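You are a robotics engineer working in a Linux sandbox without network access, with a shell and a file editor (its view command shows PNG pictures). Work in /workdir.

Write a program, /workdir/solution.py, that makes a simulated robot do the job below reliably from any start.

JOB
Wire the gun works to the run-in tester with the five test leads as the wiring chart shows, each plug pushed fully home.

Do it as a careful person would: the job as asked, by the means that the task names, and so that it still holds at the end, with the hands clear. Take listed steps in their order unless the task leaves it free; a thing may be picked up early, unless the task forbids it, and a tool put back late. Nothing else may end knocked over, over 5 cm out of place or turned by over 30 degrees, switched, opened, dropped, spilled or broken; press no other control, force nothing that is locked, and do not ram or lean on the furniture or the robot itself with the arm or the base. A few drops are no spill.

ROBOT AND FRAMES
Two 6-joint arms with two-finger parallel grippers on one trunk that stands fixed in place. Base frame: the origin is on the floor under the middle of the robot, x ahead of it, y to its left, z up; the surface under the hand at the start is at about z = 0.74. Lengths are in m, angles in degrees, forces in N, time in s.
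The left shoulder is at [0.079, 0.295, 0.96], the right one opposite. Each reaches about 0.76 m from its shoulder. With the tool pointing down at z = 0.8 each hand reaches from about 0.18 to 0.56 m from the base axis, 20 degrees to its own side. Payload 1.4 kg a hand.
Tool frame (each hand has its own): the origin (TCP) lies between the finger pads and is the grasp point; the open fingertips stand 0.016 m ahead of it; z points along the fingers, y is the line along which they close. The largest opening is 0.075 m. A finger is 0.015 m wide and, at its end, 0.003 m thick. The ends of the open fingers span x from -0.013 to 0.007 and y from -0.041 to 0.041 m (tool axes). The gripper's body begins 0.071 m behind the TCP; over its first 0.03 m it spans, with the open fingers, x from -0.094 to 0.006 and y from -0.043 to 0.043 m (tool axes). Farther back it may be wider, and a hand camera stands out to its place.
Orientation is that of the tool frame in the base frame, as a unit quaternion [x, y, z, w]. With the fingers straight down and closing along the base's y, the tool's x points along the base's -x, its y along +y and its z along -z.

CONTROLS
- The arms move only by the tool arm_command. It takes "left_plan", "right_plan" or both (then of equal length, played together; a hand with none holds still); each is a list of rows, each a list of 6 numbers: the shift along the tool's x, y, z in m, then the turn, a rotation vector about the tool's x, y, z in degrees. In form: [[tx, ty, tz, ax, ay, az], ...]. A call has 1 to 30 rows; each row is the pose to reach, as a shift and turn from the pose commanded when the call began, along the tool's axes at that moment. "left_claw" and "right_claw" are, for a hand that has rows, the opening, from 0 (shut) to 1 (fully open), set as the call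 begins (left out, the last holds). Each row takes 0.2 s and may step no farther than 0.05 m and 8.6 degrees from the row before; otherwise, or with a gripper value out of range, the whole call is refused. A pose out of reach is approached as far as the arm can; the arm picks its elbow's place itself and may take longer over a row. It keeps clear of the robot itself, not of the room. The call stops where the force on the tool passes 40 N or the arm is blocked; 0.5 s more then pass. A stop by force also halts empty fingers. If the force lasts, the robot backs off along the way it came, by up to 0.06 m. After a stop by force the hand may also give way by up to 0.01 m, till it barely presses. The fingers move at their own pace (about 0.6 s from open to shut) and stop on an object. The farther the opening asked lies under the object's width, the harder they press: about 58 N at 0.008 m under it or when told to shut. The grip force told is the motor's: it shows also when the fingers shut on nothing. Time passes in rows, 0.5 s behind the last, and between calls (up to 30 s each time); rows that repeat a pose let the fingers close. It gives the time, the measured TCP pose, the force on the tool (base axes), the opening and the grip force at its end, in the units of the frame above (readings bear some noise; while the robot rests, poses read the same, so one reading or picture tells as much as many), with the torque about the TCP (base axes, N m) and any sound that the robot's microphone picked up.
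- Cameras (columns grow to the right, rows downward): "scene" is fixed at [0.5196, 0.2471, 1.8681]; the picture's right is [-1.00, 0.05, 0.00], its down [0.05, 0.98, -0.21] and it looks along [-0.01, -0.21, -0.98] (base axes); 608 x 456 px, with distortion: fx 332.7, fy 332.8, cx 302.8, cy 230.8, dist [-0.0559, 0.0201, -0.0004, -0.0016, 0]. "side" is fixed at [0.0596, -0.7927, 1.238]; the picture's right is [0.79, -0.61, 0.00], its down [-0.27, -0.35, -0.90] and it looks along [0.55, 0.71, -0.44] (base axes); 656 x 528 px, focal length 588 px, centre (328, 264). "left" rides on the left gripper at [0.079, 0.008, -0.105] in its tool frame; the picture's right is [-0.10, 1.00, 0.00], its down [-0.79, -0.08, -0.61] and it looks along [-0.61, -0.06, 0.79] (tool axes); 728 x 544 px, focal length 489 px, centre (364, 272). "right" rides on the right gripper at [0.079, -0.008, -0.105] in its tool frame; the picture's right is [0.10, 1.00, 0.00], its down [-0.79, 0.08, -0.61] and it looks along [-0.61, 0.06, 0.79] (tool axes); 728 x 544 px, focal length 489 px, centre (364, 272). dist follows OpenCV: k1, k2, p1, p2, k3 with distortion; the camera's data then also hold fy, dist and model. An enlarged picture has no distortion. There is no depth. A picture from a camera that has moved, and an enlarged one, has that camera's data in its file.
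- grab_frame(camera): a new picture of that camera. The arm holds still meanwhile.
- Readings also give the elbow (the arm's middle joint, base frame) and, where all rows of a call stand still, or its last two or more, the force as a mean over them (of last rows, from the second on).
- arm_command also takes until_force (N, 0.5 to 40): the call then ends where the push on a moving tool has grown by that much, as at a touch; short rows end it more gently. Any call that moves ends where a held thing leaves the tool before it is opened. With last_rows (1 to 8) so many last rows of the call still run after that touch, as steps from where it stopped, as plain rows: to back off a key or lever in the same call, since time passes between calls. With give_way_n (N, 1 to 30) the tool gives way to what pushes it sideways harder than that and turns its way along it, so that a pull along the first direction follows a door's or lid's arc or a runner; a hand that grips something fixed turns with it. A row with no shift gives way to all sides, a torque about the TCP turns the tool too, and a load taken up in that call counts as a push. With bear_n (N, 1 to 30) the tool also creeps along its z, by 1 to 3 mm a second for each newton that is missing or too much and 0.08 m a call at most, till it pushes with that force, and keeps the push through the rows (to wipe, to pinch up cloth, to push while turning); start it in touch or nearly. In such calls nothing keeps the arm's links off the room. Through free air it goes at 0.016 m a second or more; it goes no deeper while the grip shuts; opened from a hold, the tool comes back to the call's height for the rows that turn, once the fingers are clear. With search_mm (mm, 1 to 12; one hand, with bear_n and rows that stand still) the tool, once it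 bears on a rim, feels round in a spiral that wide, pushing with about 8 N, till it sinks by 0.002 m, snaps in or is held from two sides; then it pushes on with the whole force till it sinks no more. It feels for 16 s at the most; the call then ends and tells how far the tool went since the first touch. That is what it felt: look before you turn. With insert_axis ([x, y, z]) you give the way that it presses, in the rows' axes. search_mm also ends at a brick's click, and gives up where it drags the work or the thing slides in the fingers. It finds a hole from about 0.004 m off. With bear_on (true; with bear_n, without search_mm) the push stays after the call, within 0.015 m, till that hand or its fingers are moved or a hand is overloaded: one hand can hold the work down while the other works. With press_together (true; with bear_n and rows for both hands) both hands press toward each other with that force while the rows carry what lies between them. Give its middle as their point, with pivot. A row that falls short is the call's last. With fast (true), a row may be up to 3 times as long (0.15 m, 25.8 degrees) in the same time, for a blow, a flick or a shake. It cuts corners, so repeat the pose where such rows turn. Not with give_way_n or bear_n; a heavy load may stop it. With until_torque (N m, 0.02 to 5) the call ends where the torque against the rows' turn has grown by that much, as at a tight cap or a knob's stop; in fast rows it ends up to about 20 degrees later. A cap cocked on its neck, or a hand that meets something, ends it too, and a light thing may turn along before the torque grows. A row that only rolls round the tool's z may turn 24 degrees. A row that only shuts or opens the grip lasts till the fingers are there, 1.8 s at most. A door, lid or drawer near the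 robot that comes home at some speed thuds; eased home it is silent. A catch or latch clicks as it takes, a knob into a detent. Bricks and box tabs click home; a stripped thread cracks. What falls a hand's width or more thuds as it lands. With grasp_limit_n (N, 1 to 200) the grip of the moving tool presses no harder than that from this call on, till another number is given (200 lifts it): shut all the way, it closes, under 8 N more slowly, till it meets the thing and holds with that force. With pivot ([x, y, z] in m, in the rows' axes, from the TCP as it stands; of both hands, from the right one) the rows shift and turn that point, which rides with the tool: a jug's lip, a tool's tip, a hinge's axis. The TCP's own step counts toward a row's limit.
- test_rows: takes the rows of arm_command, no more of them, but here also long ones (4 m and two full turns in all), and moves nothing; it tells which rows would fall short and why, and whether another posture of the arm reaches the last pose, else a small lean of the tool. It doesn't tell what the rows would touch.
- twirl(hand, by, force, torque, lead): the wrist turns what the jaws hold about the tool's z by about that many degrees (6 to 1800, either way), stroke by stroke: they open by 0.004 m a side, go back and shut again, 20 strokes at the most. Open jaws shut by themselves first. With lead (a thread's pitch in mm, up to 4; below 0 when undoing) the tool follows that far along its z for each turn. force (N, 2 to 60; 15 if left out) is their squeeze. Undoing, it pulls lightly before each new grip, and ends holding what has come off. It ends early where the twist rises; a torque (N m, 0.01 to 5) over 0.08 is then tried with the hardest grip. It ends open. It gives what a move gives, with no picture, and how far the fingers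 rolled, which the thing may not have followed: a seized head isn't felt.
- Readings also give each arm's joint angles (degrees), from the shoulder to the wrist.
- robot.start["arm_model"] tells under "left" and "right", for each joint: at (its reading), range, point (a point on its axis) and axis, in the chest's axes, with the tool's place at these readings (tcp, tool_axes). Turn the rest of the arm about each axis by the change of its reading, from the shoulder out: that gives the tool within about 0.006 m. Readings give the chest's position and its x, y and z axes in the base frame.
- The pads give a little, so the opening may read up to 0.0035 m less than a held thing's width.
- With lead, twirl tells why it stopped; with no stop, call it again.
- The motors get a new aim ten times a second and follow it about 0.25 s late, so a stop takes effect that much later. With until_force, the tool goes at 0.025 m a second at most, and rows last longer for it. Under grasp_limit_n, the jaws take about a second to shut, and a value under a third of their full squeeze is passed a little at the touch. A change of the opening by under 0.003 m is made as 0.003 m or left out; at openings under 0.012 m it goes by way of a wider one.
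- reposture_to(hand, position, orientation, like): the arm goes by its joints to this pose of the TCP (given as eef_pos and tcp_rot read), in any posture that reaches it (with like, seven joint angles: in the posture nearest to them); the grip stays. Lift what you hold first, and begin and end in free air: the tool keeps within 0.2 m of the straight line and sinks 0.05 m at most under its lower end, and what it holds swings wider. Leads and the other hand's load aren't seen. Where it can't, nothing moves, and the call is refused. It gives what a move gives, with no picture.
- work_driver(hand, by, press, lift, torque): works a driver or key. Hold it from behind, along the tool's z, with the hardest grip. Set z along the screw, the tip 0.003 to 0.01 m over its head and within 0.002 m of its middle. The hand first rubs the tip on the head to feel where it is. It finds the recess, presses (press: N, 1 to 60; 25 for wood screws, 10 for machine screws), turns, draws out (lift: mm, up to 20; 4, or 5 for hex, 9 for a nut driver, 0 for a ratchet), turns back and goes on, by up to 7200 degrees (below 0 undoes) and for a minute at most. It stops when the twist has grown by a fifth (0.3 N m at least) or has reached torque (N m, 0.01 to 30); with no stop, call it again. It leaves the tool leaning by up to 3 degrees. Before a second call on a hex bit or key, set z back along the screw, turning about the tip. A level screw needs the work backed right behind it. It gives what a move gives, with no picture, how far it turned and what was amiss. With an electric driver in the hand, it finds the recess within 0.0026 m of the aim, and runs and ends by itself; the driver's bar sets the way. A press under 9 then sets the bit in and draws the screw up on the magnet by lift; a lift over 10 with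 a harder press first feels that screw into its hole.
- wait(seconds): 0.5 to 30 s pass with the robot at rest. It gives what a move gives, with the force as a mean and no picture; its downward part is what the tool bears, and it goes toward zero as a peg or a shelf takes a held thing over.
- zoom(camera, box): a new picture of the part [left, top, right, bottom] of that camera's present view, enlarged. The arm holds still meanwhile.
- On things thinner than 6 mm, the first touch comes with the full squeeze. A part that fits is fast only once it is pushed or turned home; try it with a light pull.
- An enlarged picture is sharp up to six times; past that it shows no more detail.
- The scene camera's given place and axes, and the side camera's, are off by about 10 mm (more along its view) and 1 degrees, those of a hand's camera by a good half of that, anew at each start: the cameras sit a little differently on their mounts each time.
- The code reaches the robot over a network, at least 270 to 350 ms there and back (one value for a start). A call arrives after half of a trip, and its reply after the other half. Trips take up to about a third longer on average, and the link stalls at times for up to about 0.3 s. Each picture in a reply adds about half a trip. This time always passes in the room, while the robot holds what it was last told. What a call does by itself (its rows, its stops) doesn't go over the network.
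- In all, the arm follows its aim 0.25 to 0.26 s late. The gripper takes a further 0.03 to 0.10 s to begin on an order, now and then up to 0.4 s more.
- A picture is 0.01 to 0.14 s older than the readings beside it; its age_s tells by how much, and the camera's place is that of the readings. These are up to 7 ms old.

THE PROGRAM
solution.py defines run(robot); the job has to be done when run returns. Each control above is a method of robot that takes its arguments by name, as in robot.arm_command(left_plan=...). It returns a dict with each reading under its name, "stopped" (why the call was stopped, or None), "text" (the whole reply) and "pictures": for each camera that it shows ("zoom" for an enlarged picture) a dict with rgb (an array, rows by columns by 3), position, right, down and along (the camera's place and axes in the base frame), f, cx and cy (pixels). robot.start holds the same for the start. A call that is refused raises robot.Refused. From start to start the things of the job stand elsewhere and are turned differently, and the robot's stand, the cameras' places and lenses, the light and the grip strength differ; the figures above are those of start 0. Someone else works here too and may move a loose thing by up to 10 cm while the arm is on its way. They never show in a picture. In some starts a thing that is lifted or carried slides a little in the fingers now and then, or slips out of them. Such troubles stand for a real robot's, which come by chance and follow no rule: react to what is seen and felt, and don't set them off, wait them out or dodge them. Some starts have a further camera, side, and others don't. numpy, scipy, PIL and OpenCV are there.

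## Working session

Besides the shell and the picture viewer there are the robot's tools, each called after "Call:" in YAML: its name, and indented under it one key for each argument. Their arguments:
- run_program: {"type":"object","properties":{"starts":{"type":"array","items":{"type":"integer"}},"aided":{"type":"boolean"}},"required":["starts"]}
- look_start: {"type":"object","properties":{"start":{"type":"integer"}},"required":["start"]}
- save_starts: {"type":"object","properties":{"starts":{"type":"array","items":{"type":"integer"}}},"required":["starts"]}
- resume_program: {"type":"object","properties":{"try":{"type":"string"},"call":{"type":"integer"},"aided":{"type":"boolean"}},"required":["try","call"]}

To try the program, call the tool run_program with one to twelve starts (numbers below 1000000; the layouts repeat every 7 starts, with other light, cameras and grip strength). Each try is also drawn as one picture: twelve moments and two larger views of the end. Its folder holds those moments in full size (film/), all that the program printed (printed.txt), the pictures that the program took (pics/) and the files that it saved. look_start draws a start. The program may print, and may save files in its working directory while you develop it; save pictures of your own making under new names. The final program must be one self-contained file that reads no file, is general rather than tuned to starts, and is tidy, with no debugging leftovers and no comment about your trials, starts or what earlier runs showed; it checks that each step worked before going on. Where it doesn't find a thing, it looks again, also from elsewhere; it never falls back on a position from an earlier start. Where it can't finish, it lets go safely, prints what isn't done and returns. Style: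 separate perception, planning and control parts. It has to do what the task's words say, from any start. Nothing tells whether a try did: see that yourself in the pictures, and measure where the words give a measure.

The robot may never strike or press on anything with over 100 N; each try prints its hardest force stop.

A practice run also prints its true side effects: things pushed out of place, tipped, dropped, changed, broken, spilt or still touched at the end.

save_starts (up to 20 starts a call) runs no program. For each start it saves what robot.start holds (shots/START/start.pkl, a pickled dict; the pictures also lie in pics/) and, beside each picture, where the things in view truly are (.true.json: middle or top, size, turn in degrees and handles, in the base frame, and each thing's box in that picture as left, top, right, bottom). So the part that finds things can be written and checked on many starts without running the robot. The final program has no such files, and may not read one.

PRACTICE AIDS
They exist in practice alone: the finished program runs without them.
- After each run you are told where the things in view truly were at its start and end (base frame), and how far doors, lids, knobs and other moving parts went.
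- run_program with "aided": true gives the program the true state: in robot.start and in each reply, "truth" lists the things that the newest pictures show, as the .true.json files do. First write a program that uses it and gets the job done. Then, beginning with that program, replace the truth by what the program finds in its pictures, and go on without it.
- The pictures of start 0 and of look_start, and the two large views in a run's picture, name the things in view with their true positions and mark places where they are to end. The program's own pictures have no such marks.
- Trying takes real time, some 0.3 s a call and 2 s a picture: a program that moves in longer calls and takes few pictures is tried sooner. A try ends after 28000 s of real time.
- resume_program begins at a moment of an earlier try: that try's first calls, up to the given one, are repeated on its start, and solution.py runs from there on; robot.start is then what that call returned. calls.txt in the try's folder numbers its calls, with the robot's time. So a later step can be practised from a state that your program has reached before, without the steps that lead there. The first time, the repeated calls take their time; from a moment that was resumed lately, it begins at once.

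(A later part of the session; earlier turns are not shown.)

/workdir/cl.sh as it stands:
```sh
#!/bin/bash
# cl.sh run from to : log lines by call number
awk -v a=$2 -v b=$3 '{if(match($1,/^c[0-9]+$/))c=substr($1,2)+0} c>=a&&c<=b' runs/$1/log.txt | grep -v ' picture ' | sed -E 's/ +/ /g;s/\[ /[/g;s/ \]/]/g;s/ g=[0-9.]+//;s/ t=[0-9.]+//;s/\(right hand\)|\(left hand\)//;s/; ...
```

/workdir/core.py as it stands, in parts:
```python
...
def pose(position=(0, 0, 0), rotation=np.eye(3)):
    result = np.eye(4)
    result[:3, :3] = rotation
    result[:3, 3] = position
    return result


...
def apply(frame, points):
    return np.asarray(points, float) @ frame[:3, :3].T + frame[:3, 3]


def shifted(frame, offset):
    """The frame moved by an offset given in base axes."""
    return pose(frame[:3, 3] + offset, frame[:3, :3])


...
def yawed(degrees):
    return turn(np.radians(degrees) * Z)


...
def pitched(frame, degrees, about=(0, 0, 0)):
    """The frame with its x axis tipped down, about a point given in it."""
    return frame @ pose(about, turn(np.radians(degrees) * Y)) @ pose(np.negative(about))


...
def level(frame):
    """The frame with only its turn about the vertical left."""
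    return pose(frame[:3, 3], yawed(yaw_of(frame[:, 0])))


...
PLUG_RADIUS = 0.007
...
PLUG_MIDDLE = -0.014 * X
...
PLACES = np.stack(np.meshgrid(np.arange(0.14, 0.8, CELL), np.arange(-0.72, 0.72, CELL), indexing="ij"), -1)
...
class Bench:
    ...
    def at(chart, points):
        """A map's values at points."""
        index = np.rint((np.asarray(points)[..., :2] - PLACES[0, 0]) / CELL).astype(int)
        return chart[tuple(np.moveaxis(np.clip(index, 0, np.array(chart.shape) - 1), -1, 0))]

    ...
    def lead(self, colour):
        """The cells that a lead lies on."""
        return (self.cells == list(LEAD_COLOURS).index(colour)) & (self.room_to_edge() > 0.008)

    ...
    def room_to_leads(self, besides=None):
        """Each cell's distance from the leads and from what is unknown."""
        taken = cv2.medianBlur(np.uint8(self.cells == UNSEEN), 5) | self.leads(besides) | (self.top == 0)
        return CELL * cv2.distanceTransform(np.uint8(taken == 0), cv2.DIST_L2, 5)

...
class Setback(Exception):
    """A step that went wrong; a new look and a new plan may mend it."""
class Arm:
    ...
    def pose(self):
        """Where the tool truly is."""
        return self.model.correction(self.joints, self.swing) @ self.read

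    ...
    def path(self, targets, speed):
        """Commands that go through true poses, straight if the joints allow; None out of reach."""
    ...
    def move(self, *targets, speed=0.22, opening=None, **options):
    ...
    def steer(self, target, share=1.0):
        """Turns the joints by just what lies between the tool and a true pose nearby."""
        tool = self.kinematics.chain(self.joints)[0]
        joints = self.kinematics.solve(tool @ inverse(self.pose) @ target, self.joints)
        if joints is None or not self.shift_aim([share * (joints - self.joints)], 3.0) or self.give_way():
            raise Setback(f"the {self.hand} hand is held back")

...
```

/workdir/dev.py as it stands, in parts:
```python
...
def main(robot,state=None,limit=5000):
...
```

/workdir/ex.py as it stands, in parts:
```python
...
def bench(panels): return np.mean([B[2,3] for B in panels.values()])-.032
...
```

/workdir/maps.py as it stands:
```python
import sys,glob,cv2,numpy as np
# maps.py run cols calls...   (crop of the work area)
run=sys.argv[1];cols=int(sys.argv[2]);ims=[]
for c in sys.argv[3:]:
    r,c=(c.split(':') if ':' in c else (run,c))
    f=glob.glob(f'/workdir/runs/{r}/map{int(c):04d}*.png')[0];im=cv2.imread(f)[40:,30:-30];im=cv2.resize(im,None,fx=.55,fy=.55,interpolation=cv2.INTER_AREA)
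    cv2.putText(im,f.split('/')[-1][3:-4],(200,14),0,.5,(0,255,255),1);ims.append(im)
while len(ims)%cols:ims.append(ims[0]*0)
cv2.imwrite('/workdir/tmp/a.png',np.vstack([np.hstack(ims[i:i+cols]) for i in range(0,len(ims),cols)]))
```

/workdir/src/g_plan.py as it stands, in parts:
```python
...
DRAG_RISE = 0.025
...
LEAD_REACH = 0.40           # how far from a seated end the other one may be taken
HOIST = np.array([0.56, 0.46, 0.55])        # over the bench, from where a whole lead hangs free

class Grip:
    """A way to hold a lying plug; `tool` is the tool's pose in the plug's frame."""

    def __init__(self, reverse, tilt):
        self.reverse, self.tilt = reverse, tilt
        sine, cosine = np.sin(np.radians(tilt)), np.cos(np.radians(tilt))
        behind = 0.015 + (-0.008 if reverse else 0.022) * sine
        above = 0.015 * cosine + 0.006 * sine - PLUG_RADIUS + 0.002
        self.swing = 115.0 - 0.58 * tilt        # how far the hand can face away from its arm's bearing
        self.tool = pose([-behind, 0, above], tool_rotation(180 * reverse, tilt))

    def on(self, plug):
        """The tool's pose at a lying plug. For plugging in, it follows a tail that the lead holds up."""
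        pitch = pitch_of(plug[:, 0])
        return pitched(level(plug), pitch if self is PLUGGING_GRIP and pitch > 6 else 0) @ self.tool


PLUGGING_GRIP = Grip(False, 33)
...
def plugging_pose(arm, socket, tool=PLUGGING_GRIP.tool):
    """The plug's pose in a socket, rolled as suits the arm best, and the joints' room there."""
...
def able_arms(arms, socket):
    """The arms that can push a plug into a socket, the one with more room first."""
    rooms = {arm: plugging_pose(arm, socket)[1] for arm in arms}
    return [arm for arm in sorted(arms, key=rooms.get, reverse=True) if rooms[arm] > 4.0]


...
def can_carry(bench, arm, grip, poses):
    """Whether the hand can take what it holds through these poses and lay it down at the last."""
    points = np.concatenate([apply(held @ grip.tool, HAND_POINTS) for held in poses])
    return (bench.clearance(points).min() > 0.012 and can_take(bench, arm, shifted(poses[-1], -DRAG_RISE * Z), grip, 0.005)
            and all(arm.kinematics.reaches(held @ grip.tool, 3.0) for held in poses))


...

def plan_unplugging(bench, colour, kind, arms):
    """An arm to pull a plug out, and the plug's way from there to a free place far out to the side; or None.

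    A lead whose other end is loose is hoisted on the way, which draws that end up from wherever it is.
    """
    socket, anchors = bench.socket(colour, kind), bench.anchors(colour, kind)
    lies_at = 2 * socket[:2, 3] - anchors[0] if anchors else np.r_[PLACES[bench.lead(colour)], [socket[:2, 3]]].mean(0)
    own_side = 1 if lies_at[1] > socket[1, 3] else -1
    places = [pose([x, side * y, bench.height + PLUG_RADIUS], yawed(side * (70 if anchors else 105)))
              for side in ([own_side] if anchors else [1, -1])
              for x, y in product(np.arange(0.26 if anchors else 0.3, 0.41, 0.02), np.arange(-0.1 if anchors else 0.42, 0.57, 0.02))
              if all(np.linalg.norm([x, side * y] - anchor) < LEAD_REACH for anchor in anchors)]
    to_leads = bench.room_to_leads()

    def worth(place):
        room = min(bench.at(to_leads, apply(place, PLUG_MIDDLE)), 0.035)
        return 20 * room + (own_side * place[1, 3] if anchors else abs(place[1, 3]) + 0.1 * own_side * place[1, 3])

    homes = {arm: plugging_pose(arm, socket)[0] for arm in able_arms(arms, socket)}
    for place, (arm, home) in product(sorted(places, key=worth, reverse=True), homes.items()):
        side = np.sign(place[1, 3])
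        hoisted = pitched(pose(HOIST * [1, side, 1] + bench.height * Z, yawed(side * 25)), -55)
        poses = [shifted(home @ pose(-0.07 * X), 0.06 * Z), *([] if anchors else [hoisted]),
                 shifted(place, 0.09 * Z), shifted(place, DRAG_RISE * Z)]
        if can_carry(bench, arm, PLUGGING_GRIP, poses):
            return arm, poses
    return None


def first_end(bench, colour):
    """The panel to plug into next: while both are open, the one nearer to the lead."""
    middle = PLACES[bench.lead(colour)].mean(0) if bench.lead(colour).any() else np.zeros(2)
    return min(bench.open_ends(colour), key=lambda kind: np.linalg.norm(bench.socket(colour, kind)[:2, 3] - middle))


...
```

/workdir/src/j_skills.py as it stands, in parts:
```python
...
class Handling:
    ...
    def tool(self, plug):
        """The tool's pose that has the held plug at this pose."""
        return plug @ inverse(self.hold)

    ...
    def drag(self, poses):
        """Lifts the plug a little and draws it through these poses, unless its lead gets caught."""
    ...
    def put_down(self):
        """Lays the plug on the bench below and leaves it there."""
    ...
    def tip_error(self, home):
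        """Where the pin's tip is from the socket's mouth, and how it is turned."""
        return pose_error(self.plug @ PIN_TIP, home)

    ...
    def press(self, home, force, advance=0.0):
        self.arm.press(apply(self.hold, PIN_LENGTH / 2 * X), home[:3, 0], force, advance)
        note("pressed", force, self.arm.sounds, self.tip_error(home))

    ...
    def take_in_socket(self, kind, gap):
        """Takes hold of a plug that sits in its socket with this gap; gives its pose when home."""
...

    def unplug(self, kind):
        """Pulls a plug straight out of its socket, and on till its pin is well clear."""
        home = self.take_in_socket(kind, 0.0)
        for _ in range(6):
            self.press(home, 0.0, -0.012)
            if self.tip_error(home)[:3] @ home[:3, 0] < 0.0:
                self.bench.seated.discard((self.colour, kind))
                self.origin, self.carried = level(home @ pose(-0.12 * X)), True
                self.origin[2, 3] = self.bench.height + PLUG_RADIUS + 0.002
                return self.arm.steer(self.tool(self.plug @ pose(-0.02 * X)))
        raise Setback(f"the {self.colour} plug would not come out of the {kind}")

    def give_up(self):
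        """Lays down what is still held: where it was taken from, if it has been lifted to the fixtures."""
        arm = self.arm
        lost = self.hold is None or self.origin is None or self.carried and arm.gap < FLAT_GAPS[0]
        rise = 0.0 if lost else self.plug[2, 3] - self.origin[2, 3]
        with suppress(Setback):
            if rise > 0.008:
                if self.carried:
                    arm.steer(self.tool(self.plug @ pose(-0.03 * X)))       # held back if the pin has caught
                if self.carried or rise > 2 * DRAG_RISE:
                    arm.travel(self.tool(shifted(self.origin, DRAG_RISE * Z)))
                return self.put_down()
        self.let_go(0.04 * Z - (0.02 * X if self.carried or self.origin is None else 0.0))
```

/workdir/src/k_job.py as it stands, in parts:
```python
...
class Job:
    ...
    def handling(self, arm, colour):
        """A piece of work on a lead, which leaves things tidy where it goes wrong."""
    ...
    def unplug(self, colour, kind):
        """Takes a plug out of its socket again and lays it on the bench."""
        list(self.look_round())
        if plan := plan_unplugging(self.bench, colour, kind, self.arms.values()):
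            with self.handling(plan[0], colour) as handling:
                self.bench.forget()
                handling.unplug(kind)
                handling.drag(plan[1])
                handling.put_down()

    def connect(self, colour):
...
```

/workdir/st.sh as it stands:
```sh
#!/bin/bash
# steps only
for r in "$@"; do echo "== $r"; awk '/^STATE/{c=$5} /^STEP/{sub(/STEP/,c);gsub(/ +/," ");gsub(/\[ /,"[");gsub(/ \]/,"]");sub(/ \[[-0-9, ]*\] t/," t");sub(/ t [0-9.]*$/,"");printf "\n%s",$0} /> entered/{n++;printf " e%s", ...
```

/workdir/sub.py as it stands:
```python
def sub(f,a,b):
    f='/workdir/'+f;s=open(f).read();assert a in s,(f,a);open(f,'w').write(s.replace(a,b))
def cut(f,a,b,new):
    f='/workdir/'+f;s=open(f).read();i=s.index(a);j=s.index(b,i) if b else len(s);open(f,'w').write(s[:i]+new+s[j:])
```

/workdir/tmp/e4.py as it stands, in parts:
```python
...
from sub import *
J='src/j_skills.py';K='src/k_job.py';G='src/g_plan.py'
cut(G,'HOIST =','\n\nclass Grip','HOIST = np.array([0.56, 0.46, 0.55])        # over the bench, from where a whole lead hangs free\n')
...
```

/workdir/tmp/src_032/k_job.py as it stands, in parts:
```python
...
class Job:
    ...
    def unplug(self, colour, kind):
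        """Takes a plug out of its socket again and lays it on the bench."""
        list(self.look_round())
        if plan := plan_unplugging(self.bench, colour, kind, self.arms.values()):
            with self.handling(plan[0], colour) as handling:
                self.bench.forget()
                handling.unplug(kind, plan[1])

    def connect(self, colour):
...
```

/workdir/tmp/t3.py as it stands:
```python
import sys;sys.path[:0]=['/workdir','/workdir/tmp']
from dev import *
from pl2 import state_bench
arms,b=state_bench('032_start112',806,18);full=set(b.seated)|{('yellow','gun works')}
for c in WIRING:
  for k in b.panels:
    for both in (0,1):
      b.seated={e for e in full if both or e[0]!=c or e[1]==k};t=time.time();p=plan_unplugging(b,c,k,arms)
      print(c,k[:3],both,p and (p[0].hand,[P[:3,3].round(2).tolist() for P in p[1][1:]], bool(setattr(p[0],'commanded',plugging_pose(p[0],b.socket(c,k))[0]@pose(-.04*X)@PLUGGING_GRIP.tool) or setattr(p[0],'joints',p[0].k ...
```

View /workdir/tmp/a.png

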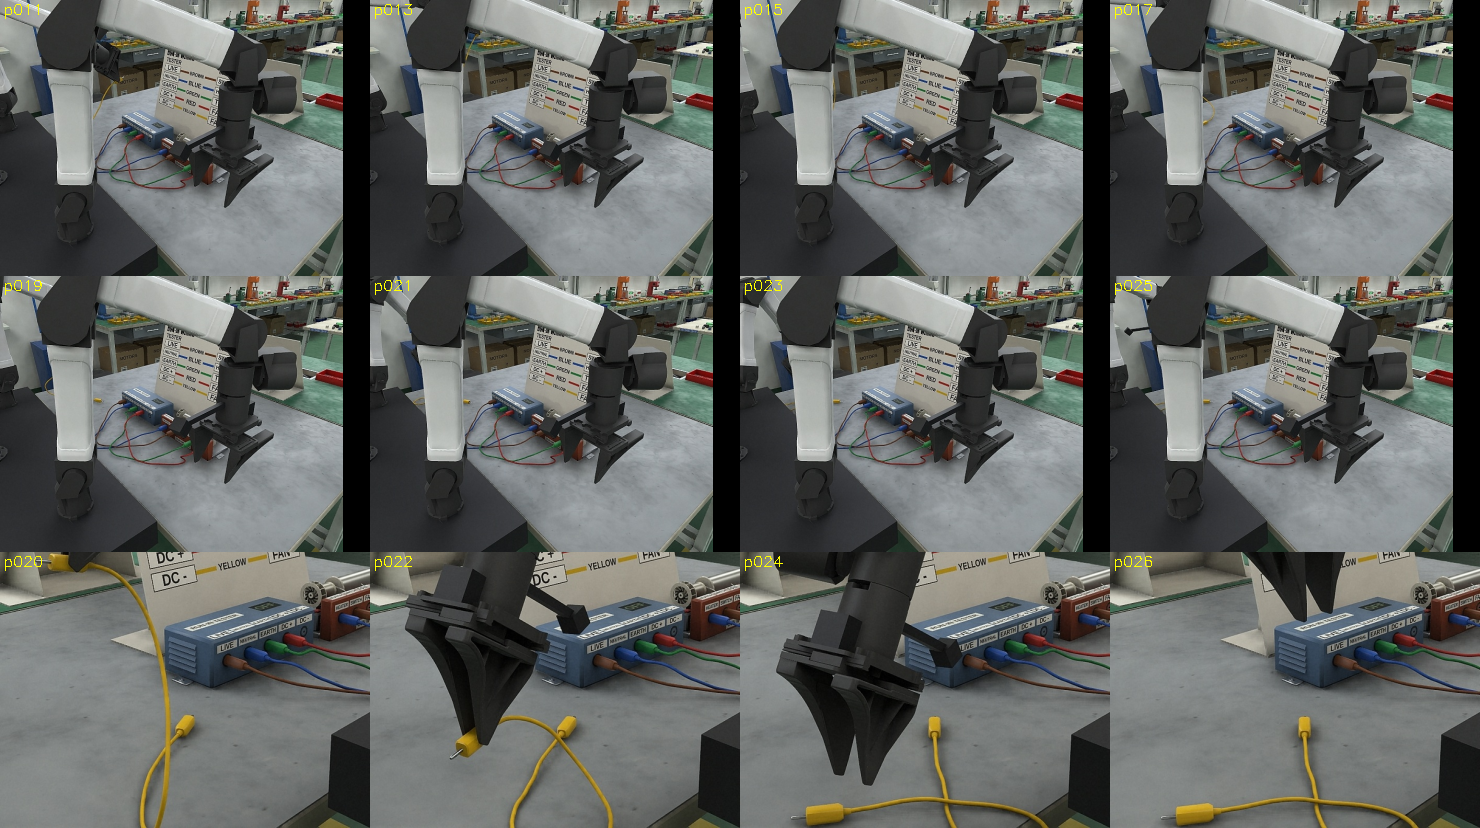

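```bash
cd /workdir; export OMP_NUM_THREADS=1; cat > tmp/e5.py <<'E'
import sys;sys.path.insert(0,'/workdir')
from sub import *
G='src/g_plan.py'
cut(G,'HOIST =','\n\nclass Grip','HOIST = np.array([0.64, 0.49, 0.56])        # over the bench, from where a whole lead hangs free\n')
cut(G,'def plan_unplugging(','def first_end(','''def resting_places(bench, colour, kind):
    """Places to lay a plug that is taken out, best first: free ones, far out to the side where its lead lies."""
    socket, anchors = bench.socket(colour, kind)[:2, 3], bench.anchors(colour, kind)
    if anchors:
        side = 1 if socket[1] > anchors[0][1] else -1
        spots = [(x, side * y, 70 * side) for x, y in product(np.arange(0.26, 0.41, 0.02), np.arange(-0.1, 0.54, 0.02))
                 if np.linalg.norm([x, side * y] - anchors[0]) < LEAD_REACH]
    else:
        side = 1 if np.r_[PLACES[bench.lead(colour)], [socket]][:, 1].mean() > socket[1] else -1
        spots = [(x, way * y, 100 * way) for way, x, y in product((1, -1), (0.47, 0.44, 0.41), (0.48, 0.51, 0.54))]
    places = [pose([x, y, bench.height + PLUG_RADIUS], yawed(heading)) for x, y, heading in spots]
    to_leads = bench.room_to_leads()
    return sorted(places, key=lambda place: -side * place[1, 3] - 20 * min(bench.at(to_leads, apply(place, PLUG_MIDDLE)), 0.035))


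def plan_unplugging(bench, colour, kind, arms):
    """An arm to pull a plug out, and the plug's way from there to a resting place; or None.

    A lead whose other end is loose is hoisted on the way, which draws that end up from wherever it is.
    """
    socket = bench.socket(colour, kind)
    homes = {arm: plugging_pose(arm, socket)[0] for arm in able_arms(arms, socket)}
    for place, (arm, home) in product(resting_places(bench, colour, kind), homes.items()):
        poses = [shifted(home @ pose(-0.07 * X), 0.06 * Z), shifted(place, 0.09 * Z), shifted(place, DRAG_RISE * Z)]
        if not bench.anchors(colour, kind):
            side = np.sign(place[1, 3])
            poses.insert(1, pitched(pose(HOIST * [1, side, 1] + bench.height * Z, yawed(side * 20)), -55))
        if can_carry(bench, arm, PLUGGING_GRIP, poses):
            return arm, poses
    return None


''')
E
python3 tmp/e5.py && ./build.sh; python3 tmp/t3.py | cut -c1-110; cat > solution.py <<'E'
import sys;sys.path.insert(0,"/workdir")
from dev import *
def run(robot):
    main(robot,"/workdir/runs/032_start112/s806.state" if robot.start["time_s"]>100 else None,1600)
E
rm -rf runs/02[0-8]_* ; df -h . | tail -1
```

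```text
brown gun 0 ('left', [[0.64, 0.49, 1.3], [0.47, 0.54, 0.83], [0.47, 0.54, 0.77]], True) 0.2
brown gun 1 ('left', [[0.26, -0.14, 0.83], [0.26, -0.14, 0.77]], True) 0.2
brown tes 0 ('right', [[0.64, -0.49, 1.3], [0.47, -0.54, 0.83], [0.47, -0.54, 0.77]], True) 0.3
brown tes 1 ('left', [[0.34, 0.28, 0.83], [0.34, 0.28, 0.77]], True) 0.2
blue gun 0 ('left', [[0.64, 0.49, 1.3], [0.47, 0.54, 0.83], [0.47, 0.54, 0.77]], True) 0.2
blue gun 1 ('left', [[0.28, -0.2, 0.83], [0.28, -0.2, 0.77]], True) 0.2
blue tes 0 ('right', [[0.64, -0.49, 1.3], [0.47, -0.54, 0.83], [0.47, -0.54, 0.77]], True) 0.2
blue tes 1 ('left', [[0.32, 0.32, 0.83], [0.32, 0.32, 0.77]], True) 0.2
green gun 0 ('left', [[0.64, 0.49, 1.3], [0.47, 0.54, 0.83], [0.47, 0.54, 0.77]], True) 0.3
green gun 1 ('right', [[0.34, -0.26, 0.83], [0.34, -0.26, 0.77]], True) 0.2
green tes 0 ('right', [[0.64, -0.49, 1.3], [0.47, -0.54, 0.83], [0.47, -0.54, 0.77]], True) 0.2
green tes 1 ('right', [[0.26, 0.16, 0.83], [0.26, 0.16, 0.77]], True) 0.2
red gun 0 ('left', [[0.64, 0.49, 1.3], [0.47, 0.54, 0.83], [0.47, 0.54, 0.77]], True) 0.3
red gun 1 ('right', [[0.32, -0.3, 0.83], [0.32, -0.3, 0.77]], True) 0.2
red tes 0 ('right', [[0.64, -0.49, 1.3], [0.47, -0.54, 0.83], [0.47, -0.54, 0.77]], True) 0.2
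red tes 1 ('left', [[0.38, 0.12, 0.83], [0.38, 0.12, 0.77]], True) 0.2
yellow gun 0 ('left', [[0.64, 0.49, 1.3], [0.47, 0.54, 0.83], [0.47, 0.54, 0.77]], True) 0.3
yellow gun 1 ('right', [[0.3, -0.34, 0.83], [0.3, -0.34, 0.77]], True) 0.2
yellow tes 0 ('left', [[0.64, 0.49, 1.3], [0.47, 0.54, 0.83], [0.47, 0.54, 0.77]], True) 0.2
yellow tes 1 ('left', [[0.34, 0.24, 0.83], [0.34, 0.24, 0.77]], True) 0.2
/dev/vda        252G   22G   60G  27% /
```

Call:
resume_program:
  try: "032_start112"
  call: 806

```text
start 112: the program ran to its end; ended at 1843 s after 218 calls; force stops 0; side effects: none; picture: runs/037_start112/film.png
truly, at the start (base frame, m): brown test lead middle [0.541, -0.326, 0.743]; brown plug middle [0.388, -0.349, 0.747], turned 36.0 degrees; brown plug middle [0.388, -0.301, 0.747], turned 40.0 degrees; blue test lead middle [0.532, 0.314, 0.749]; blue plug middle [0.389, 0.269, 0.747], turned 49.0 degrees; blue plug middle [0.378, 0.316, 0.747], turned 11.0 degrees; green test lead middle [0.62, 0.291, 0.743]; green plug middle [0.465, 0.284, 0.747], turned 59.0 degrees; green plug middle [0.471, 0.332, 0.747], turned 52.0 degrees; red test lead middle [0.546, -0.43, 0.743]; red plug middle [0.392, -0.436, 0.747], turned -27.0 degrees; red plug middle [0.397, -0.388, 0.747], turned -69.0 degrees; yellow test lead middle [0.63, 0.448, 0.743]; yellow plug middle [0.48, 0.416, 0.747], turned 3.0 degrees; yellow plug middle [0.477, 0.464, 0.747], turned -59.0 degrees; wiring chart middle [0.692, 0.004, 0.907], turned -89.0 degrees
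truly, at the end (base frame, m): brown test lead middle [0.339, 0.045, 0.755]; brown plug middle [0.467, 0.213, 0.776], turned 89.0 degrees; brown plug middle [0.467, -0.111, 0.776], turned -38.0 degrees; blue test lead middle [0.327, 0.05, 0.755]; blue plug middle [0.467, 0.169, 0.776], turned -81.0 degrees; blue plug middle [0.467, -0.067, 0.776], turned -70.0 degrees; green test lead middle [0.349, -0.046, 0.756]; green plug middle [0.467, -0.199, 0.776], turned 149.0 degrees; green plug middle [0.467, 0.125, 0.776], turned -78.0 degrees; red test lead middle [0.37, -0.102, 0.755]; red plug middle [0.467, 0.081, 0.776], turned -77.0 degrees; red plug middle [0.467, -0.243, 0.776], turned -7.0 degrees; yellow test lead middle [0.338, -0.057, 0.766]; yellow plug middle [0.467, 0.037, 0.776], turned -86.0 degrees; yellow plug middle [0.467, -0.155, 0.776], turned -96.0 degrees
Left for later, as the yellow lead hangs over the bench's edge.
Trying again, as the yellow lead would not follow.
```

```bash
cd /workdir; export OMP_NUM_THREADS=1; ./st.sh 037_start112;  W=200 ./cl.sh 037_start112 837 850 | grep -v '> '; python3 maps.py 037_start112 3 $(ls runs/037_start112/map* | sed -E 's/.*map0*([0-9]+).*/\1/')
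```

```text
== 037_start112
 <LATER the yellow lead hangs over the bench's edge.> P0 P0 P0 P0! < yellow lead would not follow.> g0.1 g0.3 g0.3 g0.1 g-0.4 g-0.1 g0.2 g0.3
894 pull yellow L [.29 .07] 119 r3 -> [.26 .22]
929 IN yellow L [.23 .15] -114 tester P8! P15! g0.8
964 IN yellow L [.47 .44] 75 gun P8 e12.4 P15! g-0. g0.2 g0.3 g0.3 g0.1 g0.2 g-0.3 g-0.1 g0.1 g0.3 g-0.
END []
 c837 l n=14 [.398 .044 .783] [0.5 33.2 0.1] e=[-2.5 0.4 -1.1 -0.5 0.4 0.1] F=[1.3 -1.2 -0.5] gap=.013 || heard: pop
 c838 l n=3 [.377 .045 .780] [0.2 32.7 1.1] e=[-3.7 1.6 -4.6 0.4 1. -0.1] F=[0.4 -0.2 -1.1] gap=.013 
 c839 l n=3 [.373 0.049 0.799] [0.2 32. 1.6] e=[-3.9 2.3 -6.5 0.6 0.8 -0.1] F=[-0.1 0.7 -0.9] gap=.013 
 c840 l n=44 [.609 0.477 1.2699] [19.8 86.2 -0.9] e=[123.1 -42.4 501. 53.4 -29.8 -72.] F=[1.2 -0.5 0.4] gap=.013 {'until_force': 14.0} || stopped in row 21 : the force on the tool changed by as much a
PRINT Trying again, as the yellow lead would not follow.
 c841 l n=4 [.593 0.472 1.2425] [19.8 86.2 -0.9] e=[0.3 1. -2.4 -0. 0. 0.] F=[1.8 0.9 2.6] gap=.013 
 c842 l n=20 [.330 .042 .783] [0.5 34.4 -0.] e=[6.2 1.1 1.2 -0. -1.4 0.1] F=[-0.8 0.3 1.2] gap=.012 
 c843 l n=3 [.333 .044 .772] [0.1 34. 0.3] e=[3.3 2.3 -1. 0.2 -1. -0.3] F=[-1.3 0.2 0.7] gap=.012 
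 c844 l n=3 [.334 .042 .762] [0.9 33.4 0.3] e=[6.3 3.2 2.7 0.5 -1.4 0.1] F=[-1.6 2.3 3.] gap=.012 
 c845 l n=3 [.334 .041 .761] [0.6 33.6 0.] e=[9.9 1.8 5.8 0.5 -2. 0.3] F=[-1.3 1.7 5.] gap=.012 
 c846 l n=2 [.334 .039 0.761] [0.6 33.5 -0.7] e=[9.2 -0.2 5.4 -0.2 -1.9 0.2] F=[-1.6 1.8 2.1] gap=.028 
 c847 l n=4 [.336 .040 .810] [0.6 33.8 -0.2] e=[2.5 1.2 -6. 0.4 -0.3 0.1] F=[0.4 -0.4 -0.5] gap=.028 
 c848 l n=16 [.273 .459 .948] [-0. 1.2 0.3] e=[3.9 -0.4 -1.5 0.2 -1.3 0.] F=[-1. -1.1 -0.4] gap=.028 
 c849 r n=12 [.434 -.080 .863] [29.6 14.8 0.2] e=[0.7 -0.3 2.5 0.1 0.2 -0.3] F=[-5.4 -3.4 0.4] gap=.074 
```

View /workdir/tmp/a.png

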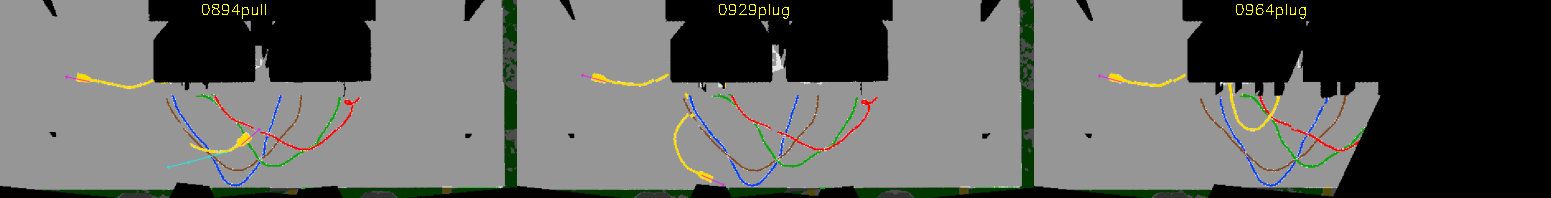

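```bash
cd /workdir; export OMP_NUM_THREADS=1; cat > tmp/e6.py <<'E'
import sys;sys.path.insert(0,'/workdir')
from sub import *
J='src/j_skills.py';K='src/k_job.py'
cut(J,'    def unplug(self','    def give_up(','''    def unplug(self, kind, poses):
        """Pulls a plug straight out of its socket, draws it off through two poses and lowers it through the rest."""
        home = self.take_in_socket(kind, 0.0)
        for _ in range(6):
            self.press(home, 0.0, -0.012)
            if self.tip_error(home)[:3] @ home[:3, 0] < 0.0:
                break
        else:
            raise Setback(f"the {self.colour} plug would not come out of the {kind}")
        self.bench.seated.discard((self.colour, kind))
        self.origin, self.carried = level(home @ pose(-0.12 * X)), True
        self.origin[2, 3] = self.bench.height + PLUG_RADIUS + 0.002
        self.arm.steer(self.tool(self.plug @ pose(-0.02 * X)))
        self.drag(poses[:2])
        self.arm.move(*map(self.tool, poses[2:]), speed=0.06)
        self.put_down()

''')
sub(K,'''                handling.unplug(kind)
                handling.drag(plan[1])
                handling.put_down()
''','''                handling.unplug(kind, plan[1])
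''')
E
python3 tmp/e6.py && ./build.sh; rm -rf tmp/src_038; cp -r src tmp/src_038; python3 -c "import core"; cat > solution.py <<'E'
import sys;sys.path.insert(0,"/workdir")
from dev import *
def run(robot):
    main(robot,None,1700)
E
```

```text
(no output)
```

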